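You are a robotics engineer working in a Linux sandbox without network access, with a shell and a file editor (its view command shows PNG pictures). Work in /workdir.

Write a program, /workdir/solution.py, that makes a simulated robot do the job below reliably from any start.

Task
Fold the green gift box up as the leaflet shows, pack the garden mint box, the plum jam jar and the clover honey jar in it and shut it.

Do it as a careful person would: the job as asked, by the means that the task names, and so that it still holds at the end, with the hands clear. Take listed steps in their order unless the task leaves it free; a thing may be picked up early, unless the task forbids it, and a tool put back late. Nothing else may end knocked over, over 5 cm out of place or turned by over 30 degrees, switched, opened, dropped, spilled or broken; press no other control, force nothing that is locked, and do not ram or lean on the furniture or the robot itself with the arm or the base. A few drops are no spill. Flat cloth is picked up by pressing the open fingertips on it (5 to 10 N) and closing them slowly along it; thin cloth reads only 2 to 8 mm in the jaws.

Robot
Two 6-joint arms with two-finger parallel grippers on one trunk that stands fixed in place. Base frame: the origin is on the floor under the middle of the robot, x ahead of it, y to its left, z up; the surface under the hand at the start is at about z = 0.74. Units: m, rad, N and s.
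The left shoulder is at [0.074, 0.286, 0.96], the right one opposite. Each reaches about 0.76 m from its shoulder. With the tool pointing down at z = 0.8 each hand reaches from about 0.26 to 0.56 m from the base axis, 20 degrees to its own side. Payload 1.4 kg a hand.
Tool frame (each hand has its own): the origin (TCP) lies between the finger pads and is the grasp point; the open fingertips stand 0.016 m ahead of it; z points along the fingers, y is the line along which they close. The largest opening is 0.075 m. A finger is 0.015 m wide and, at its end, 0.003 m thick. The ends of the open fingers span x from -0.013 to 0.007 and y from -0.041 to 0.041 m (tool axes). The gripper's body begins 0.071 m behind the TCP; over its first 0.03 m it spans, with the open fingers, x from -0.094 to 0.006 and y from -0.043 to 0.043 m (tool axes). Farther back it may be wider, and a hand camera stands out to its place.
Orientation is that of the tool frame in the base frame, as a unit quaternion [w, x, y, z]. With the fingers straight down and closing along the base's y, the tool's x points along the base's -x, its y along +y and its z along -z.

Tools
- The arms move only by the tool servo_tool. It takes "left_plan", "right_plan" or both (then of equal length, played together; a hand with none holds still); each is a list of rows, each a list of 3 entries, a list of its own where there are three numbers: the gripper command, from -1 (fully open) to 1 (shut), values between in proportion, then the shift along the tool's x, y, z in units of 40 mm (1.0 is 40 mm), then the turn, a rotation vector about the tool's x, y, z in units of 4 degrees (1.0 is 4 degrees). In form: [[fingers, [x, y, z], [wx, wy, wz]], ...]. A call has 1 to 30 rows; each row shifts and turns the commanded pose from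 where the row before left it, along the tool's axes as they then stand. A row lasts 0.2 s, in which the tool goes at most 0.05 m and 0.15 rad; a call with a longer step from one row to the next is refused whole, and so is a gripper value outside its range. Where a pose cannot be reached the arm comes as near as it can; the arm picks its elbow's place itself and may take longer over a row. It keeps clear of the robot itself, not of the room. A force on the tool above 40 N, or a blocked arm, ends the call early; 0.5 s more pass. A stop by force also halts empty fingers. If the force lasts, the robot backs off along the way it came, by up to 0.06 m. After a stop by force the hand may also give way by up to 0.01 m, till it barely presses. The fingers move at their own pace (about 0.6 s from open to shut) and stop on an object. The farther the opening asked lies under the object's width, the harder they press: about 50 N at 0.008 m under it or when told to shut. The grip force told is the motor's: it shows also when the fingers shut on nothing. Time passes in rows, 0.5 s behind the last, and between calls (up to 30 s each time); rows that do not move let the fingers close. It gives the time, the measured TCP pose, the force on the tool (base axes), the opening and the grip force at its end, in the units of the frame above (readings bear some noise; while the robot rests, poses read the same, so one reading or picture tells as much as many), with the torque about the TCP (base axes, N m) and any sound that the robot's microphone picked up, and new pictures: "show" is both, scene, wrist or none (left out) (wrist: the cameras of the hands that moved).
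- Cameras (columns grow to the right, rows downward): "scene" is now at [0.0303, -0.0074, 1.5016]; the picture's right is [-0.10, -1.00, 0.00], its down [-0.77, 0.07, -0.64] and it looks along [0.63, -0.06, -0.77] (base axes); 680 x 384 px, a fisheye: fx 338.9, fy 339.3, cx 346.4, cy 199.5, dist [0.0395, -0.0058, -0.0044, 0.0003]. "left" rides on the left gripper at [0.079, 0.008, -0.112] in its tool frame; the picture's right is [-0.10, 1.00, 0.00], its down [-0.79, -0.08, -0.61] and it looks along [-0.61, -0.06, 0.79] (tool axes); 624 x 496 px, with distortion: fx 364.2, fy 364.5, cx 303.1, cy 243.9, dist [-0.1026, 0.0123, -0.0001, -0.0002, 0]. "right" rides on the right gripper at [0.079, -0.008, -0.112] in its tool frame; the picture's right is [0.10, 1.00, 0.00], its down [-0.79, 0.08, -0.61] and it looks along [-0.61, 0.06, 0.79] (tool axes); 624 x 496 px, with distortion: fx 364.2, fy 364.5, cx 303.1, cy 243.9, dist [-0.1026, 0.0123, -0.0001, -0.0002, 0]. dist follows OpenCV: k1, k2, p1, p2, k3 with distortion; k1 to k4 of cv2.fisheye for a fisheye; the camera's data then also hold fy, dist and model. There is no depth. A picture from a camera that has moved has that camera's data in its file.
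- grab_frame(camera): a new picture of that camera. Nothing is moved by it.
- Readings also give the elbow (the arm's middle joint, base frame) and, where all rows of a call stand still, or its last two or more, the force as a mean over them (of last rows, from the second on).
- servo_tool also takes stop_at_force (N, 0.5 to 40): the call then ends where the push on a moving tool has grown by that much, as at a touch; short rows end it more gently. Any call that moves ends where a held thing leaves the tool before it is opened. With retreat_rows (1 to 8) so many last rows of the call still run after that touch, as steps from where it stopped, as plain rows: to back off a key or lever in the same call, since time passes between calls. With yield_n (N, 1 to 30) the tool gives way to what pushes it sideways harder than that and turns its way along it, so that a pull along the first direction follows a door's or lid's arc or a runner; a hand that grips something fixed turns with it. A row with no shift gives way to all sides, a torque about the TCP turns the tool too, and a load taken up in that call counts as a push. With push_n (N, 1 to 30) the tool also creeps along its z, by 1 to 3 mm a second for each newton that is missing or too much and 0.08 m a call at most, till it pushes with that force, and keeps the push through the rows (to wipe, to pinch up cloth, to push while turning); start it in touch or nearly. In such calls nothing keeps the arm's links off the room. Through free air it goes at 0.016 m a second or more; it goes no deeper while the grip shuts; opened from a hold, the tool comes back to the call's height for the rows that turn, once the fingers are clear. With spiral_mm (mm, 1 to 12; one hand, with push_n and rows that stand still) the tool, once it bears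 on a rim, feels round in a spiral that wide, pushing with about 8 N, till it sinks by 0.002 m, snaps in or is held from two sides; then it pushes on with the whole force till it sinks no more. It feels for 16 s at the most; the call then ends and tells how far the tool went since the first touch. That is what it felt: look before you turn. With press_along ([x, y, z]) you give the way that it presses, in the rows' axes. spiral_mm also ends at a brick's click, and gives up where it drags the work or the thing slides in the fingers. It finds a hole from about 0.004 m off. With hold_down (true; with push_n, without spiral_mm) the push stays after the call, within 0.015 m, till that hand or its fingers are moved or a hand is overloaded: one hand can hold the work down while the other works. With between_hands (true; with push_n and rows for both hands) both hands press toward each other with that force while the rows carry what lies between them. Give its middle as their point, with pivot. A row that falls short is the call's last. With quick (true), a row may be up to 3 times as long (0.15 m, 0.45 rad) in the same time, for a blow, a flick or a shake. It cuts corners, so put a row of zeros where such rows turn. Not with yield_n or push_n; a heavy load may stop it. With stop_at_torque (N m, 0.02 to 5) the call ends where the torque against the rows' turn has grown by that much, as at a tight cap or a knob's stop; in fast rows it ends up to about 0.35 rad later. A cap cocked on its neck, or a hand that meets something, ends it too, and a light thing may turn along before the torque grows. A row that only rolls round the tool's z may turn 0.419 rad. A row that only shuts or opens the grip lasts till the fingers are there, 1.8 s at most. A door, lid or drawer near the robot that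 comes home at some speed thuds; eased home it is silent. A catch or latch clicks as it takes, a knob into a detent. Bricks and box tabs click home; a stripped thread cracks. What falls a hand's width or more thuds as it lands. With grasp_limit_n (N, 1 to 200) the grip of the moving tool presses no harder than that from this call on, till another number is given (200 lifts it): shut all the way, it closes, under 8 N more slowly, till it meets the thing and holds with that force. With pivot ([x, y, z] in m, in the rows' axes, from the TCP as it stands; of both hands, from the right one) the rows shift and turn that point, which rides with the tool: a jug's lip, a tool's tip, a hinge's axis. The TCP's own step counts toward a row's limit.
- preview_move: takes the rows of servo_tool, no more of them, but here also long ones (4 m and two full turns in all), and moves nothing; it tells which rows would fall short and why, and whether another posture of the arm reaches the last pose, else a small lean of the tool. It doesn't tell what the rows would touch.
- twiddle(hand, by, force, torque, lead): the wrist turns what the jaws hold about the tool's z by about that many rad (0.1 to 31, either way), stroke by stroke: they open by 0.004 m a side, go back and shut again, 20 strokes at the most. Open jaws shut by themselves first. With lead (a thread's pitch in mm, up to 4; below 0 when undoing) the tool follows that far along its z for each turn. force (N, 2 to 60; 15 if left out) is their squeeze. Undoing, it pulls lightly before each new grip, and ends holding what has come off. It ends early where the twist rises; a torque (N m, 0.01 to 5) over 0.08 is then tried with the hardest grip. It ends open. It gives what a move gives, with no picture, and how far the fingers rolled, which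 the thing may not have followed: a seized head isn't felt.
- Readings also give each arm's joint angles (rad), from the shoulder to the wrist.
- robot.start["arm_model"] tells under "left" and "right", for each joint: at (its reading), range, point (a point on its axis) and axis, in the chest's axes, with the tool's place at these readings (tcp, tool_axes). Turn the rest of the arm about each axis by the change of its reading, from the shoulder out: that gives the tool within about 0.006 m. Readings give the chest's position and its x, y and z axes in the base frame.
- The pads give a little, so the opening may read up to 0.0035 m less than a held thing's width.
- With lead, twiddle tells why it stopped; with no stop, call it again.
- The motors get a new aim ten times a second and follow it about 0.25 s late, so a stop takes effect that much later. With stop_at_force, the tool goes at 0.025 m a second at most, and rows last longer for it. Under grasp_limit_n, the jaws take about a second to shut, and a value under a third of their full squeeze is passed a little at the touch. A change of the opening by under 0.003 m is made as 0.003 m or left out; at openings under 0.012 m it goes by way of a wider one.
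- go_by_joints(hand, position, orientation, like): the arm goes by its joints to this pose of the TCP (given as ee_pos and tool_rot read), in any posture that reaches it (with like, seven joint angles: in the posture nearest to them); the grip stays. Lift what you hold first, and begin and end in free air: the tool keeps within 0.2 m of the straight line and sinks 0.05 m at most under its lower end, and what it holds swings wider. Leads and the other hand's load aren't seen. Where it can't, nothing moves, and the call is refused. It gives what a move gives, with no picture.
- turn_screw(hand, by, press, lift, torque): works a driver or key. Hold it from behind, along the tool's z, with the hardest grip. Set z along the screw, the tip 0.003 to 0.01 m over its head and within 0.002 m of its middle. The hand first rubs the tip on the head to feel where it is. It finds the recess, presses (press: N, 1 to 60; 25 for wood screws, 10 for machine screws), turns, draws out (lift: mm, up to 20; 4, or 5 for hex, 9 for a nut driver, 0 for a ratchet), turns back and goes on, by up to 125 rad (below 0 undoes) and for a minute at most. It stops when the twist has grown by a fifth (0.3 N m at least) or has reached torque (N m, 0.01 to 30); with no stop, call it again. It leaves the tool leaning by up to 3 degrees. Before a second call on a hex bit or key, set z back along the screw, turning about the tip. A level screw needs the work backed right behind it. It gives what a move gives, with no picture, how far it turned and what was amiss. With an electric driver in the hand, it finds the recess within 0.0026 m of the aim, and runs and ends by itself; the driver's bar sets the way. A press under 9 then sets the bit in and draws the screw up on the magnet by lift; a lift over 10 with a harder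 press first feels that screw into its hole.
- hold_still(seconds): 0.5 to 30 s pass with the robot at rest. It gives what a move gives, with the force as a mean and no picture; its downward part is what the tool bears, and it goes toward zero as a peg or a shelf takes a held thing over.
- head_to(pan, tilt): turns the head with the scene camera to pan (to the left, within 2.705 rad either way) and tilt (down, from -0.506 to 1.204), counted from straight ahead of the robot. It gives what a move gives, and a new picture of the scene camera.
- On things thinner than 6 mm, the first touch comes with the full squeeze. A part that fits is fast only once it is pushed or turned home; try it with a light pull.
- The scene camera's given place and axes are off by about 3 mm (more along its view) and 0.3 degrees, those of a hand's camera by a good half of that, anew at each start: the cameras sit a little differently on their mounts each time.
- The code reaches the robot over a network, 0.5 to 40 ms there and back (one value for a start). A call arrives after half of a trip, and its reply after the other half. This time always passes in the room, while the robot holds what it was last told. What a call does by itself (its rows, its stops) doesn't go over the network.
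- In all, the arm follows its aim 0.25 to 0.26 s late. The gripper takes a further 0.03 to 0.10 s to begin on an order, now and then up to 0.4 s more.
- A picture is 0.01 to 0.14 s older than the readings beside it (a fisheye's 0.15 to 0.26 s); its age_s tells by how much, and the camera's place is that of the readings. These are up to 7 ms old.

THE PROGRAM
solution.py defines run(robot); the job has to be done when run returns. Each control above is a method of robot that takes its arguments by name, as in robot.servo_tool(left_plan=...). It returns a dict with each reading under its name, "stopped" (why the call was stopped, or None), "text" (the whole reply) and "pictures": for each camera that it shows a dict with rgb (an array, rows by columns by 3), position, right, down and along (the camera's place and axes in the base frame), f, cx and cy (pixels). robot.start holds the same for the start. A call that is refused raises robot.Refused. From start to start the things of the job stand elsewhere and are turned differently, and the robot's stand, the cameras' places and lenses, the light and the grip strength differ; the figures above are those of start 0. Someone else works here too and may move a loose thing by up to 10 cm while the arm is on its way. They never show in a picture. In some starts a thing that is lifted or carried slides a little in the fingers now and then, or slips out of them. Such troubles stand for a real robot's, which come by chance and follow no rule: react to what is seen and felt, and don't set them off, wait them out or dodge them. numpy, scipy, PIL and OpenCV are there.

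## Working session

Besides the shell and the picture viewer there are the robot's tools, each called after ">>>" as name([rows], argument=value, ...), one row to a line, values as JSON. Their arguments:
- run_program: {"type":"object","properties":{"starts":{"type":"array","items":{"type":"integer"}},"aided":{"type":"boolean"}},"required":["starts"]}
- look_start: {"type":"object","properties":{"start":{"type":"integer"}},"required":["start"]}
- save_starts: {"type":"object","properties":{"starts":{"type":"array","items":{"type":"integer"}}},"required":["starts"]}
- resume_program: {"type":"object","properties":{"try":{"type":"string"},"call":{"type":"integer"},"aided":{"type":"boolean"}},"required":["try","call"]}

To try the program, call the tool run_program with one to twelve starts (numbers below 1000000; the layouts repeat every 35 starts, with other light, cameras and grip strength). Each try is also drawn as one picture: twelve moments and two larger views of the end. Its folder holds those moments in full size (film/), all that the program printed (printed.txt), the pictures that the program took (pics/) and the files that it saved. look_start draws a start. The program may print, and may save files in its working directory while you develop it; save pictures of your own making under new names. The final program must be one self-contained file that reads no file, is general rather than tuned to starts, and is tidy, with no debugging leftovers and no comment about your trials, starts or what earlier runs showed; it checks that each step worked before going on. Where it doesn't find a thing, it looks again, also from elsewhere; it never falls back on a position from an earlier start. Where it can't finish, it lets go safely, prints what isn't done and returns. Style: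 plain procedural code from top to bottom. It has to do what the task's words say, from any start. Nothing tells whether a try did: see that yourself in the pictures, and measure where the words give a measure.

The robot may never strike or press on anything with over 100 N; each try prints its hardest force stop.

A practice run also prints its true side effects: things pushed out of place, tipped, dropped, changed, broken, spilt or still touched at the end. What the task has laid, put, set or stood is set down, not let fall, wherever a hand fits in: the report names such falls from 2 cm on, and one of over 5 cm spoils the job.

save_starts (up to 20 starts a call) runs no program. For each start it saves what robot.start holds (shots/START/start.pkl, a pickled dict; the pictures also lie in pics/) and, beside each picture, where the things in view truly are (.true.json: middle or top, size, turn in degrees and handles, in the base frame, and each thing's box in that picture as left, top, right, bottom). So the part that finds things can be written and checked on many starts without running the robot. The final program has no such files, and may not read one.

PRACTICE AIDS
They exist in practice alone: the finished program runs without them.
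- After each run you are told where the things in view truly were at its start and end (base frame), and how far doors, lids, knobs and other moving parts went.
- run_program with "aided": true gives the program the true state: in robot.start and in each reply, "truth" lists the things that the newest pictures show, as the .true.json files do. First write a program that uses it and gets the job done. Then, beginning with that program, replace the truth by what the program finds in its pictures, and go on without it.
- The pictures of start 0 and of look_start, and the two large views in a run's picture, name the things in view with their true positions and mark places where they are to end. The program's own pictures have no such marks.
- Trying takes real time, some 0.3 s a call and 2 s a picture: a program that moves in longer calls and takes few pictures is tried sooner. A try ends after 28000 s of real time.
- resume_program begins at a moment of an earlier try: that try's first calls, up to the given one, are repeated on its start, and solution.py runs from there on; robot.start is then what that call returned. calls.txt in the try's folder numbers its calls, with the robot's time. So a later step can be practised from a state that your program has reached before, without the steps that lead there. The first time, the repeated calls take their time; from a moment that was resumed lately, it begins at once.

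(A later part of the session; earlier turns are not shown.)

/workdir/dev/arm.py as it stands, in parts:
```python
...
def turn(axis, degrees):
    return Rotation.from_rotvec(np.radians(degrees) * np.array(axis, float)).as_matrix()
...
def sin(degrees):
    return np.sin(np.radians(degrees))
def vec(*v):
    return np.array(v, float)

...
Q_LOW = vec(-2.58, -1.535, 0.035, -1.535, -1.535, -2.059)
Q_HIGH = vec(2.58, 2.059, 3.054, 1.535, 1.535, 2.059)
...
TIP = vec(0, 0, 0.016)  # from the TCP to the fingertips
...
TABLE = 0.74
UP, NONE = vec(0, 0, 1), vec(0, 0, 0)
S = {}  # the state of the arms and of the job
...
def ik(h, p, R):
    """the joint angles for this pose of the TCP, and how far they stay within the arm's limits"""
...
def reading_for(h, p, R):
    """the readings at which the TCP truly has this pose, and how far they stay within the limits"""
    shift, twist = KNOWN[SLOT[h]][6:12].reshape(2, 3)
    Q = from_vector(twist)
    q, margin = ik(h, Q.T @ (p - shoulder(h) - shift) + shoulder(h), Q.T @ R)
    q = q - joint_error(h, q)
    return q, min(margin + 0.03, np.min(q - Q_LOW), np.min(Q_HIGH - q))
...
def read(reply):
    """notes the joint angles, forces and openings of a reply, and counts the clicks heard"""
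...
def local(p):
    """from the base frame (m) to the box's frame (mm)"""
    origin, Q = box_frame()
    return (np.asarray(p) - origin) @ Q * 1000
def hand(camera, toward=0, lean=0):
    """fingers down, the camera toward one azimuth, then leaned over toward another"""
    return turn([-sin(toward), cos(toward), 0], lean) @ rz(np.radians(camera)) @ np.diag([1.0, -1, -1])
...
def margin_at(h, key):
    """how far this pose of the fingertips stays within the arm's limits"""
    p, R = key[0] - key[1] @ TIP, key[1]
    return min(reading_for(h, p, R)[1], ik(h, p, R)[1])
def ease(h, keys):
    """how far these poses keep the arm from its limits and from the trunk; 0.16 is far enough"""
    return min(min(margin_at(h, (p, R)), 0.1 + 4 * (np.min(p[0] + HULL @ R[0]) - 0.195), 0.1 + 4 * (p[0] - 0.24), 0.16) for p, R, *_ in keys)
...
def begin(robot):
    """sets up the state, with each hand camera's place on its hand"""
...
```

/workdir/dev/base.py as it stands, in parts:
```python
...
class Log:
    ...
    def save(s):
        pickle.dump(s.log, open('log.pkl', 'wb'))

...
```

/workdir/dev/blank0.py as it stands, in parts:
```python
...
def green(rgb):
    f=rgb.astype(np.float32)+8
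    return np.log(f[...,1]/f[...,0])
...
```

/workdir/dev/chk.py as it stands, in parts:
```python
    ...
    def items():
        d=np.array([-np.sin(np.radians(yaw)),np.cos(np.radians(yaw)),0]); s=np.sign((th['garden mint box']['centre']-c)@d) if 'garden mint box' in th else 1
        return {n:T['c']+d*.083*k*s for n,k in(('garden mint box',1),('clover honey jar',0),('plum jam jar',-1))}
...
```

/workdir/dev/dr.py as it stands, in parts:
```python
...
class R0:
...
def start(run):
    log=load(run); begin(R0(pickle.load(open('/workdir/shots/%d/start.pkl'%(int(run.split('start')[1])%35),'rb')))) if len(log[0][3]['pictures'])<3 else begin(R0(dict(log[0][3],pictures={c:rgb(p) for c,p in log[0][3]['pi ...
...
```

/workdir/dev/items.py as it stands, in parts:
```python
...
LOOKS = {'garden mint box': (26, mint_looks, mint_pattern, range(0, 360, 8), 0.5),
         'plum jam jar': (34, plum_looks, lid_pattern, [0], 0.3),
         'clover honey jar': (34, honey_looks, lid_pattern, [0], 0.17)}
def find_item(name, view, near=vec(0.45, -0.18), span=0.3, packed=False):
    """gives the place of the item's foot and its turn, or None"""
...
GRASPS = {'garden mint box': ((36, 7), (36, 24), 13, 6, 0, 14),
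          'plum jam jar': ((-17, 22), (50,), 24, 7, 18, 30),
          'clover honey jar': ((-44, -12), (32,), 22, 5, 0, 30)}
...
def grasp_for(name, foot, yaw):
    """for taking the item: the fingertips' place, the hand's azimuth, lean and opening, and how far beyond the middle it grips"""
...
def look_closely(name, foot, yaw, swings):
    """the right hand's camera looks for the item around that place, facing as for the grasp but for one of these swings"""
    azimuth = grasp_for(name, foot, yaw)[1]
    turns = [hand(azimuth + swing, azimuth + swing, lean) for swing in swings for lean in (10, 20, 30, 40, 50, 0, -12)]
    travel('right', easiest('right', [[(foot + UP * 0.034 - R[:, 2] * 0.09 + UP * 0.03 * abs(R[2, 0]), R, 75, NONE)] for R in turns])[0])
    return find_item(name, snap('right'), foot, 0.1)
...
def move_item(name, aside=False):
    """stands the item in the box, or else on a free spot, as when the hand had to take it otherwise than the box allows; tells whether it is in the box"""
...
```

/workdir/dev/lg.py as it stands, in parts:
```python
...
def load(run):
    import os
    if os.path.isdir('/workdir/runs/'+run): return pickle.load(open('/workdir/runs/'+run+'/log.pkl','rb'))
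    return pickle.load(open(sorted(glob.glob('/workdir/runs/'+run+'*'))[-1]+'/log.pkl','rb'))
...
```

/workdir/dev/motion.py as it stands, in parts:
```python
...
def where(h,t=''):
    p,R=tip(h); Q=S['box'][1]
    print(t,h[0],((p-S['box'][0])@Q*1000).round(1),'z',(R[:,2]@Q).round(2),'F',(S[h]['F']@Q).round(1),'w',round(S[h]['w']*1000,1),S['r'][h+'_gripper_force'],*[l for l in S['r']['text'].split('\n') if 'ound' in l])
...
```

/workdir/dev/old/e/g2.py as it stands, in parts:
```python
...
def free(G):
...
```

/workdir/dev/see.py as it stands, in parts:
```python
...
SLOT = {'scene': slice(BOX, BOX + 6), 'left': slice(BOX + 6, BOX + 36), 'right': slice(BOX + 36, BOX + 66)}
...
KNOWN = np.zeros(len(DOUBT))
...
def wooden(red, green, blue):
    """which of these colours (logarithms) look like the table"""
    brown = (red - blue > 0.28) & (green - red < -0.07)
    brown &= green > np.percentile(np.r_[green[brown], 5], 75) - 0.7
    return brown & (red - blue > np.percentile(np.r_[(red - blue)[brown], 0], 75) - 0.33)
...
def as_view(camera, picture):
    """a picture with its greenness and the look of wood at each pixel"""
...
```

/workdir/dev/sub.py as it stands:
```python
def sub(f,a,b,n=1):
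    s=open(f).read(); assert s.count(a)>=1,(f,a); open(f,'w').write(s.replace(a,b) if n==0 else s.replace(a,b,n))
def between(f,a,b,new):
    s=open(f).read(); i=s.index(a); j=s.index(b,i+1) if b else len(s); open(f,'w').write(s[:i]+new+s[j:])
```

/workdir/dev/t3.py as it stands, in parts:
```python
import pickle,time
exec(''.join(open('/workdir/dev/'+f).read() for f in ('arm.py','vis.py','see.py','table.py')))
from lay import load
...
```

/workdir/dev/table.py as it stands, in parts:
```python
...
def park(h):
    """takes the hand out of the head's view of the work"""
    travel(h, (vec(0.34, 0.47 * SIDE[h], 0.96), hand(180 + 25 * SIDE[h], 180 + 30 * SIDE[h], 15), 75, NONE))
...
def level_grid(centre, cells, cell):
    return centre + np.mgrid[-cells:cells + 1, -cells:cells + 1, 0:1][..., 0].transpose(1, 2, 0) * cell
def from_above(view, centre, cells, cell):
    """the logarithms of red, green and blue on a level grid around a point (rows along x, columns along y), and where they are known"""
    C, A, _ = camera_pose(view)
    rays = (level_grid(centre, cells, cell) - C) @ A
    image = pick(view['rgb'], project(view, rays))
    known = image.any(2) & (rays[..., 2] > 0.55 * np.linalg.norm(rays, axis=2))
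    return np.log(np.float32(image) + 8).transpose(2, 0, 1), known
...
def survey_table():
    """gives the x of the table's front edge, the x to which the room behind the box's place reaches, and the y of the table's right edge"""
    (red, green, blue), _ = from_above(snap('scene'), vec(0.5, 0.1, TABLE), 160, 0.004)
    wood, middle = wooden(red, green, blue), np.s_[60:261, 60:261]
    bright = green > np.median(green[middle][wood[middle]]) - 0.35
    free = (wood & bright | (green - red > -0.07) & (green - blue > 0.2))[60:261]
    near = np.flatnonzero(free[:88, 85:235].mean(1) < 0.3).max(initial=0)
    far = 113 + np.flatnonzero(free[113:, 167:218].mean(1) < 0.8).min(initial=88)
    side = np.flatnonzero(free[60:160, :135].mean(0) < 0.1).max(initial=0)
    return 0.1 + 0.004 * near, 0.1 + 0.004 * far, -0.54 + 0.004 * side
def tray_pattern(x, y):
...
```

View /workdir/dev/t.jpg

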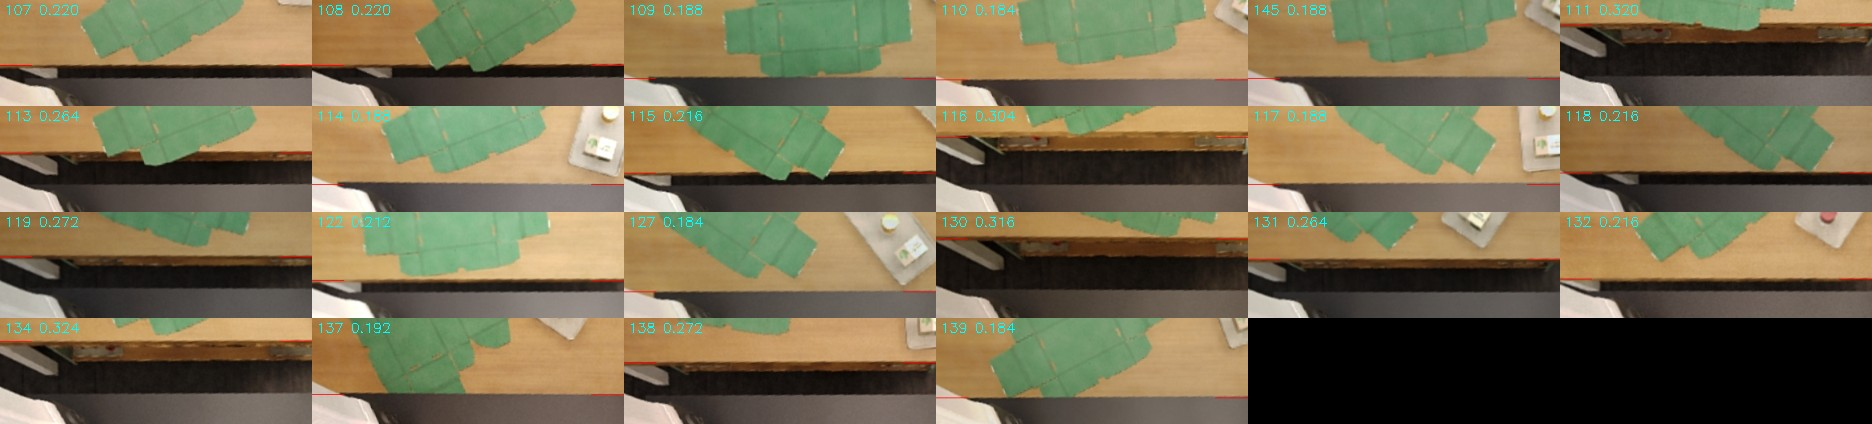

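```bash
cd /workdir/dev; cat > t44.py <<'E'
from dr import *
import glob,json,os,warnings
warnings.simplefilter('ignore')
def pic(f):
    d=json.load(open(f[:-4]+'.json')); d['rgb']=cv2.imread(f)[:,:,::-1].copy(); return d
runs=pickle.load(open('edge_runs.pkl','rb'))
fs={s:r[1] for s,r in runs.items()}
for r in sorted(glob.glob('/workdir/runs/*_start*')):
    s=int(r.split('start')[1])
    c=[f for f in sorted(glob.glob(r+'/pics/*scene.png'))[1:2]]
    if c and s not in runs and int(r.split('/')[-1][:3])>70 and int(c[0].split('/')[-1][:3])<9: fs[s]=c[0]
for s in range(35): fs[1000+s]='/workdir/shots/%d/pics/000_scene.png'%s
import dr
for s in sorted(fs,key=lambda s:(s%1000%35,s)):
    v=as_view('scene',pic(fs[s])); dr.snap=lambda c:v
    e=survey_table()[0]
    (red,green,blue),_=from_above(v,vec(0.5,0.1,TABLE),160,0.004)
    wood=wooden(red,green,blue)
    g=green[60:152,85:235]; w=wood[60:152,85:235]; gr=(green-red>0)[60:152,85:235]
    ok=w[3:]&~gr[:-3]
    d=np.where(ok,g[3:]-g[:-3],np.nan)
    m=np.where(ok.sum(1)>25,np.nanmedian(d,1),0)
    k=np.flatnonzero(m>0.12).max(initial=0)
    if e>0.23 or m[k+3:].max()>0.08 or abs(0.1+0.004*k-e)>0.012: print(s%1000%35,s,'old %.3f new %.3f step %.2f  top max %.2f'%(e,0.1+0.004*k,m[max(0,k-3):k+1].max(),m[k+3:].max()))
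print(len(fs))
E
python3 t44.py
```

```text
6 111 old 0.320 new 0.324 step 0.89  top max 0.01
6 1006 old 0.308 new 0.324 step 0.59  top max 0.01
8 113 old 0.264 new 0.268 step 1.03  top max 0.05
8 1008 old 0.268 new 0.272 step 1.00  top max 0.04
11 116 old 0.304 new 0.316 step 0.51  top max 0.01
11 1011 old 0.320 new 0.324 step 0.76  top max 0.01
14 119 old 0.272 new 0.272 step 0.97  top max 0.04
14 1014 old 0.268 new 0.268 step 0.95  top max 0.04
16 1016 old 0.264 new 0.268 step 0.71  top max 0.05
21 1021 old 0.264 new 0.268 step 0.99  top max 0.04
23 1023 old 0.268 new 0.272 step 1.03  top max 0.06
25 130 old 0.316 new 0.320 step 0.83  top max 0.03
25 1025 old 0.320 new 0.324 step 0.79  top max 0.03
26 131 old 0.264 new 0.264 step 1.02  top max 0.03
26 1026 old 0.272 new 0.272 step 0.85  top max 0.04
28 1028 old 0.316 new 0.320 step 0.78  top max 0.01
29 134 old 0.324 new 0.324 step 0.89  top max 0.01
29 1029 old 0.324 new 0.324 step 0.64  top max 0.01
30 1030 old 0.316 new 0.316 step 0.80  top max 0.01
33 138 old 0.272 new 0.272 step 0.98  top max 0.02
33 1033 old 0.348 new 0.100 step 0.00  top max 0.05
57
```

```bash
cd /workdir/dev; python3 - <<'E'
from sub import *
sub('table.py',"""    free = (wood & bright | (green - red > -0.07) & (green - blue > 0.2))[60:261]
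    near = np.flatnonzero(free[:88, 85:235].mean(1) < 0.3).max(initial=0)
""","""    free = (wood & bright | (green - red > -0.07) & (green - blue > 0.2))[60:261]
    before, beyond = np.s_[60:148, 85:235], np.s_[63:151, 85:235]
    darkens = np.sign(green[beyond] - green[before] - 0.18) * (wood[beyond] & (green < red)[before])
    near = np.flatnonzero((free[:88, 85:235].mean(1) < 0.3) | (darkens.sum(1) > 15)).max(initial=0)
""")
E
sed -i 's/if e>0.23 or/if e>0.29 or/' t44.py; python3 t44.py; cat items.py; cat ../runs/111_start134/printed.txt; ls ../runs/111_start134/pics | grep png | tail -14 | tr '\n' ' '; tail -25 ../runs/111_start134/calls.txt | awk '{printf "%s:%s ",$1,$4}'
```

```text
6 111 old 0.324 new 0.324 step 0.89  top max 0.01
6 1006 old 0.324 new 0.324 step 0.59  top max 0.01
11 116 old 0.316 new 0.316 step 0.51  top max 0.01
11 1011 old 0.324 new 0.324 step 0.76  top max 0.01
25 130 old 0.320 new 0.320 step 0.83  top max 0.03
25 1025 old 0.320 new 0.324 step 0.79  top max 0.03
28 1028 old 0.320 new 0.320 step 0.78  top max 0.01
29 134 old 0.324 new 0.324 step 0.89  top max 0.01
29 1029 old 0.324 new 0.324 step 0.64  top max 0.01
30 1030 old 0.316 new 0.316 step 0.80  top max 0.01
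33 1033 old 0.348 new 0.100 step 0.00  top max 0.05
57

# ---------------------------------------------------------------- finding the gifts
def ramp(values, low, high):
    return np.clip((values - low) / (high - low), 0, 1)
def lid_pattern(x, y):
    """a disc that stands out on each of four sides"""
    r = np.hypot(x, y)
    lid = (share(r < 21) + share((r > 15) & (r < 21))) / 2
    return [lid - share((r > 23) & (r < 31) & (x * cos(a) + y * sin(a) > 0.6 * r)) for a in range(0, 360, 90)]
def mint_pattern(x, y):
    """a leaf on one half of the top, and the other half brighter and white"""
    leaf, top = np.hypot(x - 18, y + 2.5), (np.abs(x) < 35) & (np.abs(y) < 22.5)
    white, around = top & (x < 0), (np.abs(x + 17.5) < 23) & (np.abs(y) < 28)
    return [share(leaf < 9) - share(top & (leaf > 14) & (leaf < 26)), share(white) - (share(around & ~white) + share(top & ~white)) / 2, share(white)]
def mint_looks(green, yellow, light):
    leaf = ramp(2 * green + yellow, 0.1, 0.6) * ramp(green, 0.15, 0.28) * ramp(light, 0.42, 0.32)
    return [2 * leaf, 5 * np.clip(light, 0.05, 0.6), (yellow < -0.05) * (np.abs(green - 0.2) < 0.15)]
def plum_looks(green, yellow, light):
    return [ramp(-green - yellow, 0.15, 0.65) * (green < -0.05)] * 4
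def honey_looks(green, yellow, light):
    """gold, whether it shines or is dull"""
    bright = ramp(light + yellow - green, -0.22, 0.4) * ramp(green, -0.1, -0.03)
    dull = ramp(yellow, 0.2, 0.45) * ramp(green, -0.22, -0.14)
    return [np.maximum(bright, dull)] * 4
# name: height at which it is sought (mm), its looks from how much greener, yellower and lighter than the table a place
# is, pattern, turns, least score
LOOKS = {'garden mint box': (26, mint_looks, mint_pattern, range(0, 360, 8), 0.5),
         'plum jam jar': (34, plum_looks, lid_pattern, [0], 0.3),
         'clover honey jar': (34, honey_looks, lid_pattern, [0], 0.17)}
def find_item(name, view, near=vec(0.45, -0.18), span=0.3, packed=False):
    """gives the place of the item's foot and its turn, or None"""
    height, looks, pattern, turns, least = LOOKS[name]
    colours, known = from_above(view, vec(0.55, S['side'] + 0.41, TABLE), 50, 0.008)
    if not (known & wooden(*colours)).any():
        return None
    wood = np.percentile(colours[:, known & wooden(*colours)], 40, 1)
    centre = vec(*near[:2], TABLE + 0.004 + height / 1000)
    for cell in (0.003, 0.001):
        cells = int((span + 0.045) / cell)
        colours, known = from_above(view, centre, cells, cell)
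        red, green, blue = colours - wood[:, None, None]
        card = cv2.dilate(cv2.erode(np.uint8(green - red > 0.4), np.ones([int(0.024 / cell)] * 2)), np.ones([int(0.03 / cell)] * 2))
        known &= (np.maximum(red, green) > -0.7) & (green - red < 0.55) & (card == 0)
        known &= (np.abs(local(level_grid(centre, cells, cell))[..., :2]) < [104, 66]).all(2) == packed
        maps = [image * known for image in looks(green - red, green - blue, green)]
        centre, yaw, score = best_match(maps, pattern, 54, centre, cell, turns, int(0.045 / cell))
        span, turns = 0.006, np.arange(yaw - 8, yaw + 9, 2) if len(turns) > 1 else turns
    S['score'] = score #DEV
    return (centre - UP * height / 1000, yaw) if score > max(least, 0.35 * packed) else None

# ---------------------------------------------------------------- packing the gifts
# name: place in the box, leans of the hand that the box allows, fingertips above the foot and beyond the middle, nudge
# toward the back wall (mm), squeeze (N)
GRASPS = {'garden mint box': ((36, 7), (36, 24), 13, 6, 0, 14),
          'plum jam jar': ((-17, 22), (50,), 24, 7, 18, 30),
          'clover honey jar': ((-44, -12), (32,), 22, 5, 0, 30)}
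def azimuths_at(p):
    """the ways that the right hand's camera may face at this place, the easiest first"""
    return np.degrees(np.arctan2(*(shoulder('right') - p)[1::-1])) + np.array(sorted(range(-120, 121, 15), key=abs))
def clear_of_box(p, R):
    """whether the hand in this pose stays beside the box and the lid's right wing"""
    hull = local(p + HULL @ R.T)[:, :2]
    return (np.abs(hull) > [125, 90]).any(1).all() and (np.abs(hull - [115, 55]) > 40).any(1).all()
def clearance(name, p, azimuth, lean, width):
    """how far (mm) the open fingers at this item stay from the nearest other gift, and which that is"""
    gaps = [(5, None)]
    for rest in S['nearby'].keys() - {name}:
        (foot, yaw), mint = S['nearby'][rest], rest == 'garden mint box'
        thick = 3 + 0.35 * max(0, (26 if mint else 38) - (p[2] - foot[2]) * 1000) / cos(lean)
        for along in (-0.018, 0, 0.018) if mint else (0,):
            u, v, _ = (foot + vec(cos(yaw), sin(yaw), 0) * along - p) @ turn(UP, azimuth) * 1000
            ahead, beside = max(abs(u + 5) - 35, 0), max(width / 2 - abs(v), abs(v) - width / 2 - thick, 0)
            gaps.append((np.hypot(ahead, beside) - 22, rest))
    return min(gaps, key=lambda gap: gap[0])
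def grasp_for(name, foot, yaw):
    """for taking the item: the fingertips' place, the hand's azimuth, lean and opening, and how far beyond the middle it grips"""
    (_, y), leans, up, farthest, _, _ = GRASPS[name]
    choices = []
    for lean in (*leans, 12, 0, -12, -24):
        clear_of_lid = 50 - 92 * cos(lean) + 66 * sin(lean)
        beyond = min(farthest, clear_of_lid - y) if lean in leans else 0
        for azimuth in (yaw, yaw + 180) if name == 'garden mint box' else azimuths_at(foot):
            p, R = foot + vec(-cos(azimuth) * beyond, -sin(azimuth) * beyond, up) / 1000, hand(azimuth, azimuth, lean)
            reach = ease('right', [(p, R), (p + UP * 0.06, R)])
            for width in (70, 60, 52) if clear_of_box(p, R) else ():
                room = max(-8, clearance(name, p, azimuth, lean, width)[0])
                merit = min(reach, 5 * reach) + 0.04 * (lean in leans) + 0.015 * room + 0.003 * width
                choices.append((merit, p, azimuth, lean, width, beyond))
    check(choices, 'the %s stands too near the box' % name)
    return max(choices, key=lambda choice: choice[0])[1:]
def in_the_way(name):
    """the gift that hinders taking this one and is itself easier to take, if any"""
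    room, rest = clearance(name, *grasp_for(name, *S['nearby'][name])[:4])
    return rest if room < 0 and clearance(rest, *grasp_for(rest, *S['nearby'][rest])[:4])[0] > room else None
def look_closely(name, foot, yaw, swings):
    """the right hand's camera looks for the item around that place, facing as for the grasp but for one of these swings"""
    azimuth = grasp_for(name, foot, yaw)[1]
    turns = [hand(azimuth + swing, azimuth + swing, lean) for swing in swings for lean in (10, 20, 30, 40, 50, 0, -12)]
    travel('right', easiest('right', [[(foot + UP * 0.034 - R[:, 2] * 0.09 + UP * 0.03 * abs(R[2, 0]), R, 75, NONE)] for R in turns])[0])
    return find_item(name, snap('right'), foot, 0.1)
def scan_tray(name, tray, swings):
    """the right hand's camera looks for the item along the tray"""
    for along in (0, 0.09, -0.09) if tray else ():
        found = look_closely(name, tray[0] + turn(UP, tray[1]) @ [0, along, 0], tray[1], swings)
        if found:
            return found
def seek(name):
    """finds the item outside the box from the head, also turned aside, and then from near by; notes it and its neighbours"""
    for pan, swings in ((-0.1, [0]), (-0.7, [30, -30]), (0.3, [-45, 45])):
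        park('right')
        read(S['robot'].head_to(pan=pan, tilt=1.0))
        wait(0.5)
        view, S['nearby'] = snap('scene'), {}
        read(S['robot'].head_to(pan=0.1, tilt=1.0))
        found = find_item(name, view) or scan_tray(name, find_tray(view), swings)
        places = {rest: find_item(rest, view, found[0], 0.09) for rest in GRASPS if found and rest not in S['packed'] | {name}}
        S['nearby'] = {rest: place for rest, place in places.items() if place}
        for _ in range(3):
            before, found = found, found and look_closely(name, *found, swings)
            if found and np.linalg.norm(found[0] - before[0]) < 0.017:
                S['nearby'][name] = (found[0] + before[0]) / 2, found[1]
                return True
    return False
def free_spot(height, lean):
    """a pose over the bare table at which the hand can set its item down and take it up again leaning more"""
    centre = vec(0.4, -0.2, TABLE)
    bare = wooden(*from_above(snap('scene'), centre, 60, 0.004)[0])
    room = cv2.distanceTransform(np.uint8(bare), cv2.DIST_L2, 3) * 0.004
    inner = np.s_[40:81:4, 20:93:4]
    spots = level_grid(centre, 60, 0.004)[inner][room[inner] > 0.058]
    choices = [[(p + UP * (height + lift), hand(azimuth, azimuth, degrees)) for lift, degrees in ((0, lean), (0.06, lean), (0, 30))]
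               for p in sorted(spots, key=lambda p: np.linalg.norm(p - centre)) for azimuth in azimuths_at(p)[::2]]
    choices = [keys for keys in choices if all(clear_of_box(*key) for key in keys)]
    check(choices, 'there is no free spot on the table')
    return easiest('right', choices)[0]
def set_down(p, R, nudge=NONE):
    """lowers the held item till it stands; tells whether the fingertips came down to that place"""
    h = 'right'
    move(h, [(p + UP * 0.047, R, 0, NONE)], speed=90)
    settle(h)
    move(h, [(p + UP * 0.014, R, 0, NONE), (p + UP * 0.011 + nudge, R, 0, NONE), (p + nudge, R, 0, -3 * UP)], speed=40, rest=2)
    if S[h]['force'][2] < 3:
        bear(h, 6)
    return tip(h)[0][2] - p[2] < 0.017
def release_item():
    h = 'right'
    p, R = ease_off(h)
    move(h, [(p, R, S[h]['width'] + 9, NONE)], rest=2, grasp_limit_n=200)
    move(h, [(p + UP * height - R[:, 2] * [back, back, 0], R, None, NONE) for height, back in ((0.028, 0.008), (0.088, 0.025))])
def move_item(name, aside=False):
    """stands the item in the box, or else on a free spot, as when the hand had to take it otherwise than the box allows; tells whether it is in the box"""
    h, ((x, y), leans, _, _, nudge, squeeze) = 'right', GRASPS[name]
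    foot, yaw = S['nearby'][name]
    p, azimuth, lean, width, beyond = grasp_for(name, foot, yaw)
    R, into_box = hand(azimuth, azimuth, lean), lean in leans and not aside
    travel(h, (p + UP * 0.075, R, 70, NONE))
    move(h, [(p + UP * 0.04, R, width, NONE)])
    settle(h)
    seen = find_item(name, snap(h), foot, 0.06)
    if seen and np.linalg.norm(seen[0] - foot) > 0.015 and np.linalg.norm(S.get('doubted', NONE) - foot) > 0.01:
        S['doubted'] = foot
        move(h, [(p + UP * 0.09, R, 70, NONE)])
        return False
    move(h, [(p, R, width, NONE)], speed=50)
    check(tip(h)[0][2] - p[2] < 0.01, 'something is in the way at the %s' % name)
    settle(h, 4, 2)
    move(h, [(p, R, 0, NONE)], rest=5, grasp_limit_n=squeeze)
    check(35 < S[h]['width'] < 53, 'the %s is not in the hand' % name)
    p, y = tip(h)[0], y + beyond
    def over(x, y, height):
        return pose((x, y, (p[2] - foot[2]) * 1000 + 2 + height), hand(-90, -90, lean), 0)
    def bring(*keys):
        move(h, keys, speed=110)
        check(S[h]['width'] > 30, 'the %s has slipped out' % name)
    try:
        bring((p + UP * 0.055, R, 0, NONE))
        if into_box:
            bring(over(155, -15, 85), over(x, y - 4, 85))
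            look()
            bring(over(x, y - 4, 85))
            stands = any(set_down(*over(x, y + shift, 0)[:2], world((0, nudge, 0)) - world(NONE)) for shift in (0, -7, 7))
        else:
            spot, turned = free_spot(p[2] - foot[2], lean)
            bring((spot + UP * 0.065, turned, 0, NONE))
            stands = set_down(spot, turned)
        check(stands, 'the %s finds no room' % name)
    except RuntimeError:
        if S[h]['width'] > 30:
            here, turned = ease_off(h)
            move(h, [(vec(*here[:2], p[2] + 0.09), turned, 0, NONE), (p + UP * 0.09, R, 0, NONE)])
            set_down(p, R)
            release_item()
        raise
    release_item()
    if into_box:
        move(h, [over(170, -20, 90)[:2] + (None, NONE)])
    return into_box
def pack(name):
    """seeks the item and stands it in the box, first moving a neighbour that is in the way"""
    set_in = False
    for _ in range(5):
        look()
        if set_in or not seek(name):
            break
        look()
        neighbour = in_the_way(name)
        if not neighbour:
            set_in = move_item(name)
        elif seek(neighbour):
            move_item(neighbour, aside=True)
    park('right')
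    view = look()[0]
    check(find_item(name, view, world(NONE), 0.075, packed=True) or set_in and not find_item(name, view), 'the %s is not in the box' % name)
    S['packed'].add(name)
def pack_all():
    park('left')
    for name in GRASPS:
        persist(pack, name, hands=['right'])
    stand_by('left')
Trying again, as a place is out of the right arm's reach
Trying again, as a place is out of the right arm's reach
Stopped, as a place is out of the right arm's reach. Not done: packing the gifts, folding the wings, shutting the lid, tidying up.
724_scene.png 725_scene.png 740_scene.png 741_right.png 742_scene.png 745_scene.png 747_scene.png 748_scene.png 763_scene.png 764_right.png 765_scene.png 768_scene.png 770_scene.png 771_scene.png 732:servo_tool 733:head_to 734:hold_still 735:grab_frame 736:head_to 737:preview_move 738:servo_tool 739:preview_move 740:servo_tool 741:preview_move 742:servo_tool 743:preview_move 744:servo_tool 745:preview_move 746:servo_tool 747:preview_move 748:servo_tool 749:preview_move 750:servo_tool 751:preview_move 752:servo_tool 753:preview_move 754:servo_tool 755:preview_move 756:servo_tool 
```

```bash
cd /workdir/dev; cat > t45.py <<'E'
from dr import *
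import dr,json
exec(open('fold.py').read()+open('items.py').read(),dr.__dict__)
from dr import *
def pic(f):
    d=json.load(open(f[:-4]+'.json')); d['rgb']=cv2.imread(f)[:,:,::-1].copy(); return d
begin(R0(pickle.load(open('/workdir/shots/29/start.pkl','rb'))))
KNOWN[:3]=0.385,0.114,np.radians(-82); S['side']=-0.54; S['nearby']={}
if __name__=='__main__':
  v=as_view('scene',pic('/workdir/runs/111_start134/pics/771_scene.png'))
  for n in LOOKS:
    f=find_item(n,v); print(n,f,S['score']); S['nearby'][n]=f
  n='garden mint box'; foot,yaw=S['nearby'][n]
  print(grasp_for(n,foot,yaw))
  for az in (yaw,yaw+180):
    print(az,[ (l,round(ease('right',[(foot+UP*z,hand(az,az,l)) for z in (0.013,0.073)]),2)) for l in (36,24,12,0,-12,-24)])
    print(az,[ (l,round(margin_at('right',(foot+UP*0.034-hand(az,az,l)[:,2]*0.09+UP*0.03*abs(sin(l)),hand(az,az,l))),2)) for l in (50,40,30,20,10,0,-12)])
  cv2.imwrite('t.jpg',v['rgb'][:,:,::-1])
E
python3 t45.py
```

```text
garden mint box (array([ 0.56 , -0.259,  0.744]), np.int64(282)) 0.97884023
plum jam jar (array([ 0.399, -0.298,  0.744]), 0) 0.70766425
clover honey jar (array([ 0.478, -0.277,  0.744]), 0) 0.5966902
(array([ 0.561, -0.265,  0.757]), np.int64(462), 36, 70, 6)
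282 [(36, np.float64(-0.18)), (24, np.float64(0.09)), (12, 0.16), (0, 0.16), (-12, 0.16), (-24, 0.16)]
282 [(50, np.float64(-1.05)), (40, np.float64(-0.7)), (30, np.float64(-0.4)), (20, np.float64(-0.21)), (10, np.float64(-0.07)), (0, np.float64(0.08)), (-12, np.float64(0.09))]
462 [(36, 0.16), (24, 0.16), (12, 0.16), (0, 0.16), (-12, np.float64(0.06)), (-24, np.float64(-0.14))]
462 [(50, np.float64(-0.29)), (40, np.float64(-0.13)), (30, np.float64(0.01)), (20, np.float64(0.05)), (10, np.float64(0.04)), (0, np.float64(-0.09)), (-12, np.float64(-0.25))]
```

View /workdir/dev/t.jpg

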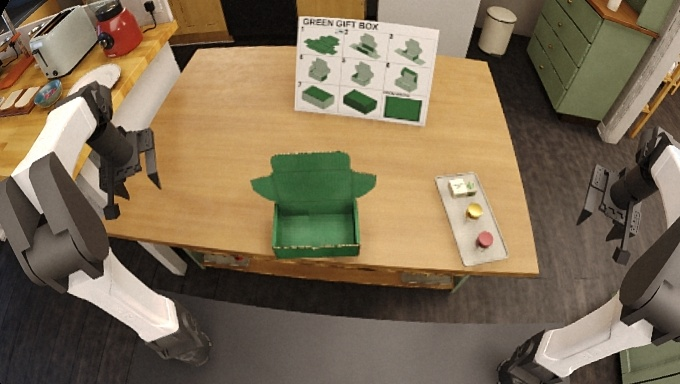

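```bash
cd /workdir/dev; cat lg.py; python3 - <<'E'
import pickle,glob,numpy as np
np.set_printoptions(suppress=True,linewidth=200,precision=3)
K={}
for f in sorted(glob.glob('/workdir/runs/*/marks.pkl')):
    m=pickle.load(open(f,'rb'))
    s=int(f.split('start')[1].split('/')[0])
    try:
        v=list(m.values())[-1]
    except Exception: continue
    for x in (v if isinstance(v,(list,tuple)) else v.values()):
        if isinstance(x,np.ndarray) and x.ndim==1 and len(x)>80: K[s]=x
print(len(K),{len(k) for k in K.values()})
A=np.array([k[-60:].reshape(2,30) for k in K.values()]).reshape(-1,30)
print(A.std(0)); print(np.abs(A).max(0)); np.save('armerr.npy',A)
E
python3 -c "
import json;d=json.load(open('/workdir/shots/29/pics/000_scene.true.json'));print(str(d)[:900])"; cat lid.py
```

```text
import pickle,glob,cv2,numpy as np
def load(run):
    import os
    if os.path.isdir('/workdir/runs/'+run): return pickle.load(open('/workdir/runs/'+run+'/log.pkl','rb'))
    return pickle.load(open(sorted(glob.glob('/workdir/runs/'+run+'*'))[-1]+'/log.pkl','rb'))
def rgb(p):
    p=dict(p); p['rgb']=cv2.imdecode(p['rgb'],1)[:,:,::-1].copy()
    for k in('position','right','down','along','dist'): p[k]=np.array(p[k],float)
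    return p
{'time_s': 0.0, 'things': [{'name': 'green gift box', 'centre': [0.492, 0.094, 0.741], 'size': [0.196, 0.118, 0.003], 'yaw': -66.0, 'tilt': 0, 'foot_top_z': [0.74, 0.743], 'box': [215, 218, 290, 276]}, {'name': 'garden mint box', 'centre': [0.549, -0.234, 0.758], 'size': [0.07, 0.045, 0.026], 'yaw': -75.0, 'tilt': 0, 'foot_top_z': [0.745, 0.771], 'box': [358, 195, 389, 221]}, {'name': 'green gift box inside', 'top': [0.496, 0.096, 0.743], 'size': [0.152, 0.091], 'yaw': -66.0}, {'name': 'plum jam jar', 'centre': [0.388, -0.277, 0.764], 'size': [0.043, 0.043, 0.038], 'yaw': -75.0, 'tilt': 0, 'foot_top_z': [0.745, 0.783], 'box': [400, 241, 418, 262]}, {'name': 'clover honey jar', 'centre': [0.469, -0.255, 0.764], 'size': [0.043, 0.043, 0.038], 'yaw': -75.0, 'tilt': 0, 'foot_top_z': [0.745, 0.783], 'box': [382, 218, 399, 237]}, {'name': 'preserves tray', 'centre': [0.47, -0.255, 0.745], 'siz

# ---------------------------------------------------------------- wings, tuck flap and lid
LID_PLACE = vec(0.415, 0.17, -np.pi / 2)
def hold_for_lid(h):
    stand_by(h, 40)
    grip_side(h, *((-12, 30) if h == 'right' else (-16, 46)))
    carry(h, LID_PLACE)
def fold_wing(h):
    """shut fingertips sweep the wing in, while the other hand holds the opposite wall"""
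    name, most = h + ' wing', 166
    hold_for_lid(other(h))
    for _ in range(3):
        first = angle(name)
        travel(h, on_wing(h, min(first, 60), 22, 0, 100))
        look(h, expect={'lid': 0})
        move(h, [on_wing(h, min(first, 60), 22, 0, 80), on_wing(h, min(first, 60), 22, 0)])
        settle(h, 2.5)
        move(h, [on_wing(h, a) for a in np.linspace(first, most, 12)], speed=70)
        settle(h, 2.5, 2)
        wait(6)
        truth() #DEV
        move(h, [on_wing(h, a, push=0) for a in (140, 115, 95)] + [on_wing(h, 80, 20, 0, 60), on_wing(h, 45, 20, 0, 100)])
        look(h, expect={name: 95})
        if angle(name) > 89:
            break
        most = 173
    check(angle(name) > 85, 'the %s does not stay in' % name)
    stand_by(h)
    release_side(other(h))
    stand_by(other(h))
def fold_wings():
    for h in SIDE:
        persist(fold_wing, h, creases=[[h + ' wing']])
def tuck_point(x, lid, tuck, d, off=0):
    """a point on the tuck flap, d from its crease"""
    a = lid + tuck
    return lid_point(x, lid, 114.4) + vec(0, off * cos(a) - d * sin(a), d * cos(a) + off * sin(a))
def on_tuck(lid, tuck, width, force=NONE, out=0, off=0):
    """the right hand with the tuck flap between its jaws"""
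    return pose(tuck_point(45 + out * sin(65), lid, tuck, 24 + out * cos(65), off), turn([1, 0, 0], lid + tuck) @ hand(0, 0, 65), width, force)
def above_tuck(tuck, push=0, gap=0):
    """the left hand's shut fingertips on the outside of the upright lid's tuck flap"""
    return finger('left', tuck_point(35, -2, tuck, 42, 2 + gap), hand(-90, -90, 30), 0, [1, 0, 0], vec(0, 0.2 - cos(tuck), -sin(tuck)) * push)
def grip_tuck():
    """the right hand takes the tuck flap by its faces; gives the angles of lid and flap"""
    h, width = 'right', np.interp(angle('tuck'), (0, 60), (50, 32))
    travel(h, pose((190, 40, 250), hand(0, 0, 50), width))
    travel(h, on_tuck(angle('lid'), angle('tuck'), width, out=90))
    look(h, expect={name: angle(name) for name in ('lid', 'tuck')})
    lid, tuck = angle('lid'), angle('tuck')
    move(h, [on_tuck(lid, tuck, width, out=55)])
    settle(h, 2.5)
    move(h, [on_tuck(lid, tuck, width)], speed=70)
    settle(h)
    move(h, [on_tuck(lid, tuck, 0)], rest=5, grasp_limit_n=40)
    check(1 < S[h]['width'] < 8, 'the tuck flap is not in the hand')
    return lid, tuck
def fold_tuck():
    """the right hand bends the tuck flap level, and the left one pushes it on till it stays well bent"""
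    h, (lid, tuck) = 'right', grip_tuck()
    move(h, [on_tuck(lid, tuck, 0, (0, 0, -7))] + [on_tuck(-2, max(a, tuck), 0, (0, 2, -7)) for a in (15, 40, 65, 92)], speed=90)
    travel('left', pose((-170, 0, 230), hand(-90, -90, 30), 0))
    look(expect={'lid': 0, 'tuck': 88})
    move('left', [above_tuck(90, gap=45), above_tuck(90, gap=12)])
    settle('left', 2.5)
    move('left', [above_tuck(90, 4)], speed=40)
    truth() #DEV
    move(h, [on_tuck(-2, 92, 16, off=6)], rest=2, grasp_limit_n=200)
    move(h, [on_tuck(-2, 92, 16, out=30, off=6), on_tuck(-2, 86, 16, out=62), pose((190, 30, 210), hand(0, 0, 55), 40)], speed=70)
    truth() #DEV
    move('left', [above_tuck(a, 5) for a in (98, 107)], speed=40)
    settle('left', 3, 2)
    wait(2)
    truth() #DEV
    move('left', [above_tuck(a, gap=gap) for a, gap in ((95, 0), (70, 5), (60, 30))] + [pose((-170, 0, 230), hand(-90, -90, 30), 0)])
    stand_by('left')
    look(*SIDE, expect={'lid': 2, 'tuck': 60})
    check(angle('tuck') > 45, 'the tuck flap does not stay bent')
def tip_lid():
    """the right hand pulls the lid forward by its tuck flap, which breaks the lid's crease in"""
    h, (lid, tuck) = 'right', grip_tuck()
    stations = ((lid, tuck, 0, 7), (8, 60, 3, 7), (18, 56, 3, 6), (28, 51, 1, 5), (35, 45, 0, 4))
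    move(h, [on_tuck(a, b, 0, (0, -pull, -press)) for a, b, pull, press in stations], speed=70)
    settle(h, 3)
    truth() #DEV
    move(h, [on_tuck(20, 60, 0)], rest=0)
    move(h, [on_tuck(20, 60, 26, off=6)], rest=2, grasp_limit_n=200)
    move(h, [on_tuck(20, 60, 26, out=40, off=6), on_tuck(20, 52, 26, out=80), on_tuck(20, 40, 26, out=100)])
    look(h, expect={'lid': 14, 'tuck': 60})
    check(angle('lid') > 5, 'the lid does not stay tipped')
def astride(lid, tuck, roll, width, push=0, draw=0, gap=0):
    """the right hand astride the lid's front crease, its front finger on the tuck flap"""
    a = lid + tuck
    force = vec(0, -cos(a), -sin(a)) * push + vec(0, -sin(a), cos(a)) * draw
    return finger('right', tuck_point(3, lid, tuck, 33, 3 + gap), turn([1, 0, 0], roll) @ hand(0, 0, 50), width, [0, -1, 0], force)
def on_top(lid, roll, width, press=0, gap=0):
    """the same hand with its rear finger on the lid"""
    return finger('right', lid_point(3, lid, 75, 3 + gap), turn([1, 0, 0], roll) @ hand(0, 0, 50), width, [0, 1, 0], -vec(0, cos(lid), sin(lid)) * press)
def backstop(gap, push=0, out=0):
    """the left hand's shut fingers behind the back wall"""
    return pose((-10 - out, 68 + gap, 36), turn([1, 0, 0], -11) @ hand(180, 180, 20), 0, (0, -push, 0))
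def guide_tuck_in():
    """the right hand tips the lid and guides its tuck flap in behind the front wall, while the left one keeps the box from sliding"""
    h, lid, tuck = 'right', angle('lid'), angle('tuck')
    travel(h, pose(tuck_point(130, lid, tuck, 32, 50), hand(0, 0, 55), 44))
    look(h)
    move(h, [astride(lid, tuck, 8, 42, gap=22), astride(lid, tuck, 6, 42, gap=8)])
    settle(h)
    move(h, [astride(max(lid, a), max(tuck, b), 6, 42, push) for a, b, push in ((0, 0, 0), (26, 70, 1), (35, 78, 2))], speed=50)
    settle(h, 2.5, 2)
    travel('left', pose((-190, 50, 90), hand(180, 180, 30), 0))
    look('left', expect={'lid': max(lid, 32), 'tuck': 80})
    move('left', [backstop(14, out=150), backstop(14, out=40), backstop(8)])
    settle('left')
    move('left', [backstop(0)], speed=40)
    stations = ((42, 87, 15, 41, 3.5, 0, 1), (48, 99, 25, 40, 5, 1, 3), (54, 111, 30, 40, 6, 3, 4.5),
                (61, 113, 30, 40, 6, 5, 5.5), (70, 108, 28, 46, 4.5, 6, 4.5))
    for a, b, roll, width, push, draw, back in stations:
        move_both([backstop(0, back)], [astride(max(a, lid + 2), b, roll, width, push, draw)], speed=50)
        settle(h, 2.5, 2)
        truth() #DEV
    move_both([backstop(0, 1)], [on_top(76, 14, 54, 7)], speed=40, grasp_limit_n=200)
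    move_both([backstop(0)], [on_top(83, 4, 72, 8)], speed=40)
    truth() #DEV
    move('left', [backstop(12), backstop(14, out=150), pose((-190, 50, 110), hand(180, 180, 30), 0)])
def lid_is_down():
    """seen from the side, no green stands over the box"""
    travel('right', pose((200, 0, 150), hand(0, 0, 35), 75))
    believe({'lid': 90, 'tuck': 88})
    view = look('right')[1]
    C, A, _ = camera_pose(view)
    if_open = world([[lid_point(-80, degrees, s) for s in range(85, 111, 5)] for degrees in range(0, 82, 3)])
    return np.median(pick(view['green'], project(view, (if_open - C) @ A)), 1).max() < 0.2
def shut_lid():
    """brings the lid down with its wings and tuck flap inside, and presses it home"""
    h = 'right'
    if angle('lid') < 6:
        if np.abs((LID_PLACE - KNOWN[:3]) / [0.02, 0.03, 0.15]).max() > 1:
            hold_for_lid('left')
            release_side('left')
            stand_by('left')
        tip_lid()
    if angle('lid') < 75:
        guide_tuck_in()
    else:
        travel(h, on_top(angle('lid'), 0, 75, 0, 90))
        look(h)
        move(h, [on_top(angle('lid'), 0, 75, 0, 8)])
    move(h, [on_top(91, 0, 75, 12)], speed=30)
    bear(h, 15)
    wait(8)
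    move(h, [on_top(90, 0, 75, 0, 5), on_top(90, 0, 75, 0, 90)])
    park('left')
    check(lid_is_down(), 'the lid is not shut')
def close_lid():
    persist(fold_tuck, creases=[['lid', 'tuck']])
    persist(shut_lid, creases=[['lid', 'tuck']])
def tidy_up():
    for h in SIDE:
        park(h)
    if 'tray' in S:
        persist(put_tray_back, hands=['right'])Traceback (most recent call last):
  File "<stdin>", line 10, in <module>
AttributeError: 'bytes' object has no attribute 'values'
```

```bash
cd /workdir/dev; python3 - <<'E'
import pickle,glob,numpy as np
np.set_printoptions(suppress=True,linewidth=200,precision=3)
K={}
for f in sorted(glob.glob('/workdir/runs/*/marks.pkl')):
    m=pickle.load(open(f,'rb'))
    s=int(f.split('start')[1].split('/')[0])
    try:
        v=pickle.loads(list(m.values())[-1])
    except Exception: continue
    for x in (v if isinstance(v,(list,tuple)) else v.values()):
        if isinstance(x,np.ndarray) and x.ndim==1 and len(x)>80: K[s]=x
print(len(K),{len(k) for k in K.values()})
A=np.array([k[-60:].reshape(2,30) for k in K.values()]).reshape(-1,30)
print(A.std(0)[6:]); print(np.abs(A).max(0)[6:]); np.save('armerr.npy',A)
E
cat > t46.py <<'E'
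# reach test of the packing moves with a perfect robot
import sys,pickle,json,collections,traceback
exec(''.join(open('/workdir/dev/'+f).read() for f in ('arm.py','vis.py','see.py','table.py','fold.py','items.py','lid.py')))
class R0:
    def __init__(s,st): s.start=st
A=np.load('armerr.npy'); dice=np.random.default_rng(int(sys.argv[1]))
st=pickle.load(open('/workdir/shots/0/start.pkl','rb'))
def send(plans,again=True,**o):
    for h,rows in plans.items():
        S[h]['command'],S[h]['opening']=rows[-1]; S[h]['q']=S[h]['target']; S[h]['width']=max(44,rows[-1][1])
def steps(h,q0,q1,w,pace=1): return [(q1,w)]
settle=lambda *a:None; bear=lambda *a:5; look=lambda *a,**k:None; snap=lambda c:None; find_item=lambda *a,**k:None; truth=lambda:None
t0=target; worst={}
def target(h,p,R):
    q,m=reading_for(h,p-R@TIP,R)
    if m<-0.02:
        f=[x for x in traceback.extract_stack() if x.name not in('target','plan','move','travel','bring','<module>')][-1]; k=(f.name,f.lineno)
        worst[k]=min(worst.get(k,0),m)
    return np.clip(q,Q_LOW,Q_HIGH)
def from_above(v,centre,cells,cell):
    G=level_grid(centre,cells,cell); w=np.abs((G-tray[0])@turn(UP,tray[1]))[...,:2]; b=np.abs(local(G)[...,:2])
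    return [~(w<[0.065,0.135]).all(2)&~(b<[104,66]).all(2)&(G[...,0]>edge)&~(np.abs(local(G)[...,:2]-[0,120])<[150,90]).all(2)],None
wooden=lambda m:m
n=0; bad=collections.defaultdict(list)
for s in range(35):
    T={t['name']:t for t in json.load(open('/workdir/shots/%d/pics/000_scene.true.json'%s))['things']}
    if not set(GRASPS)|{'preserves tray'}<=set(T): continue
    for rep in range(2):
        begin(R0(st)); KNOWN[SLOT['right']]=A.mean(0)+dice.normal(size=30)*A.std(0)
        KNOWN[:3]=vec(0.4,0.12,np.radians(-82))+dice.uniform(-1,1,3)*[0.012,0.015,0.05]
        sh=vec(0,-dice.uniform(0,0.03)-max(0,T['preserves tray']['centre'][1]+0.24),0); edge=min(0.32,T['preserves tray']['centre'][0]-0.14)
        tray=vec(*T['preserves tray']['centre'])+sh,T['preserves tray']['yaw']
        S['nearby']={k:(vec(*T[k]['centre'][:2],0.744)+sh,T[k]['yaw']) for k in GRASPS}
        for name in GRASPS:
            worst={}; n+=1; park('right'); foot,yaw=S['nearby'][name]
            try:
                for sw in ([30,-30],[-45,45],[0]): look_closely(name,foot,yaw,sw)
                if not move_item(name):
                    p,R=S['right']['aim'][:2]; az=np.degrees(np.arctan2(R[0,1],-R[1,1])); S['nearby'][name]=vec(*(p+R[:,2]*0.025)[:2],0.744),az
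                    look_closely(name,*S['nearby'][name],[0])
                    if not move_item(name): worst['twice',0]=-1
            except RuntimeError as e: worst[str(e),0]=-1
            for k,m in worst.items(): bad[k].append((s,name[:4],round(float(m),2)))
            del S['nearby'][name]
print(n)
src=''.join(open('/workdir/dev/'+f).read() for f in ('arm.py','vis.py','see.py','table.py','fold.py','items.py')).split('\n')
for k,v in bad.items(): print(k,src[k[1]-1].strip()[:70],len(v),sorted(v,key=lambda x:x[2])[:6])
E
nproc; time python3 t46.py 0
```

```text
48 {85}
[0.008 0.003 0.003 0.006 0.006 0.001 0.008 0.01  0.011 0.04  0.025 0.038 0.    0.001 0.001 0.003 0.003 0.    0.    0.    0.    0.001 0.001 0.002]
[0.023 0.012 0.011 0.02  0.027 0.002 0.023 0.039 0.032 0.123 0.064 0.087 0.    0.002 0.003 0.018 0.016 0.001 0.    0.    0.    0.005 0.006 0.012]
2
132
real	0m14.506s
user	0m14.622s
sys	0m0.048s
```

```bash
cd /workdir/dev; cat > t47.py <<'E'
from t45 import *
runs=pickle.load(open('edge_runs.pkl','rb'))
v0=as_view('scene',pic(runs[134][1])); dr.snap=lambda c:v0; S['side']=survey_table()[2]; print(S['side'])
for k in (724,747,770):
  v=as_view('scene',pic('/workdir/runs/111_start134/pics/%d_scene.png'%k))
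  n='garden mint box'; f=find_item(n,v); print(k,f,S['score'])
  S['nearby']={r:find_item(r,v,f[0],0.09) for r in GRASPS if r!=n}; print(S['nearby']); S['nearby']={a:b for a,b in S['nearby'].items() if b}
  print(grasp_for(n,*f))
  foot=f[0]; az=grasp_for(n,*f)[1]
  for l in (30,20,10):
    R=hand(az,az,l); p=foot+UP*0.034-R[:,2]*0.09+UP*0.03*abs(sin(l)); print(l,ik('right',p-R@TIP,R))
E
python3 t47.py
```

```text
-0.464
724 (array([ 0.559, -0.261,  0.744]), np.int64(280)) 0.99231136
{'plum jam jar': None, 'clover honey jar': (array([ 0.477, -0.278,  0.744]), 0)}
(array([ 0.56 , -0.267,  0.757]), np.int64(460), 36, 70, 6)
30 (array([0.274, 1.12 , 0.493, 1.586, 0.521, 1.686]), np.float64(-0.051098199067365124))
20 (array([0.182, 1.057, 0.581, 1.506, 0.349, 1.578]), np.float64(0.02862656674508668))
10 (array([0.086, 1.064, 0.569, 1.493, 0.174, 1.481]), np.float64(0.04153269250771219))
747 (array([ 0.559, -0.261,  0.744]), np.int64(280)) 0.9997159
{'plum jam jar': None, 'clover honey jar': (array([ 0.476, -0.278,  0.744]), 0)}
(array([ 0.56 , -0.267,  0.757]), np.int64(460), 36, 70, 6)
30 (array([0.274, 1.12 , 0.493, 1.586, 0.521, 1.686]), np.float64(-0.051098199067365124))
20 (array([0.182, 1.057, 0.581, 1.506, 0.349, 1.578]), np.float64(0.02862656674508668))
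10 (array([0.086, 1.064, 0.569, 1.493, 0.174, 1.481]), np.float64(0.04153269250771219))
770 (array([ 0.56 , -0.261,  0.744]), np.int64(282)) 0.99029005
{'plum jam jar': None, 'clover honey jar': (array([ 0.476, -0.278,  0.744]), 0)}
(array([ 0.561, -0.267,  0.757]), np.int64(462), 36, 70, 6)
30 (array([0.274, 1.071, 0.589, 1.52 , 0.522, 1.646]), np.float64(0.01525512780995153))
20 (array([0.181, 1.038, 0.617, 1.476, 0.349, 1.541]), np.float64(0.05885907858756423))
10 (array([0.086, 1.068, 0.56 , 1.492, 0.173, 1.445]), np.float64(0.0433372799010614))
```

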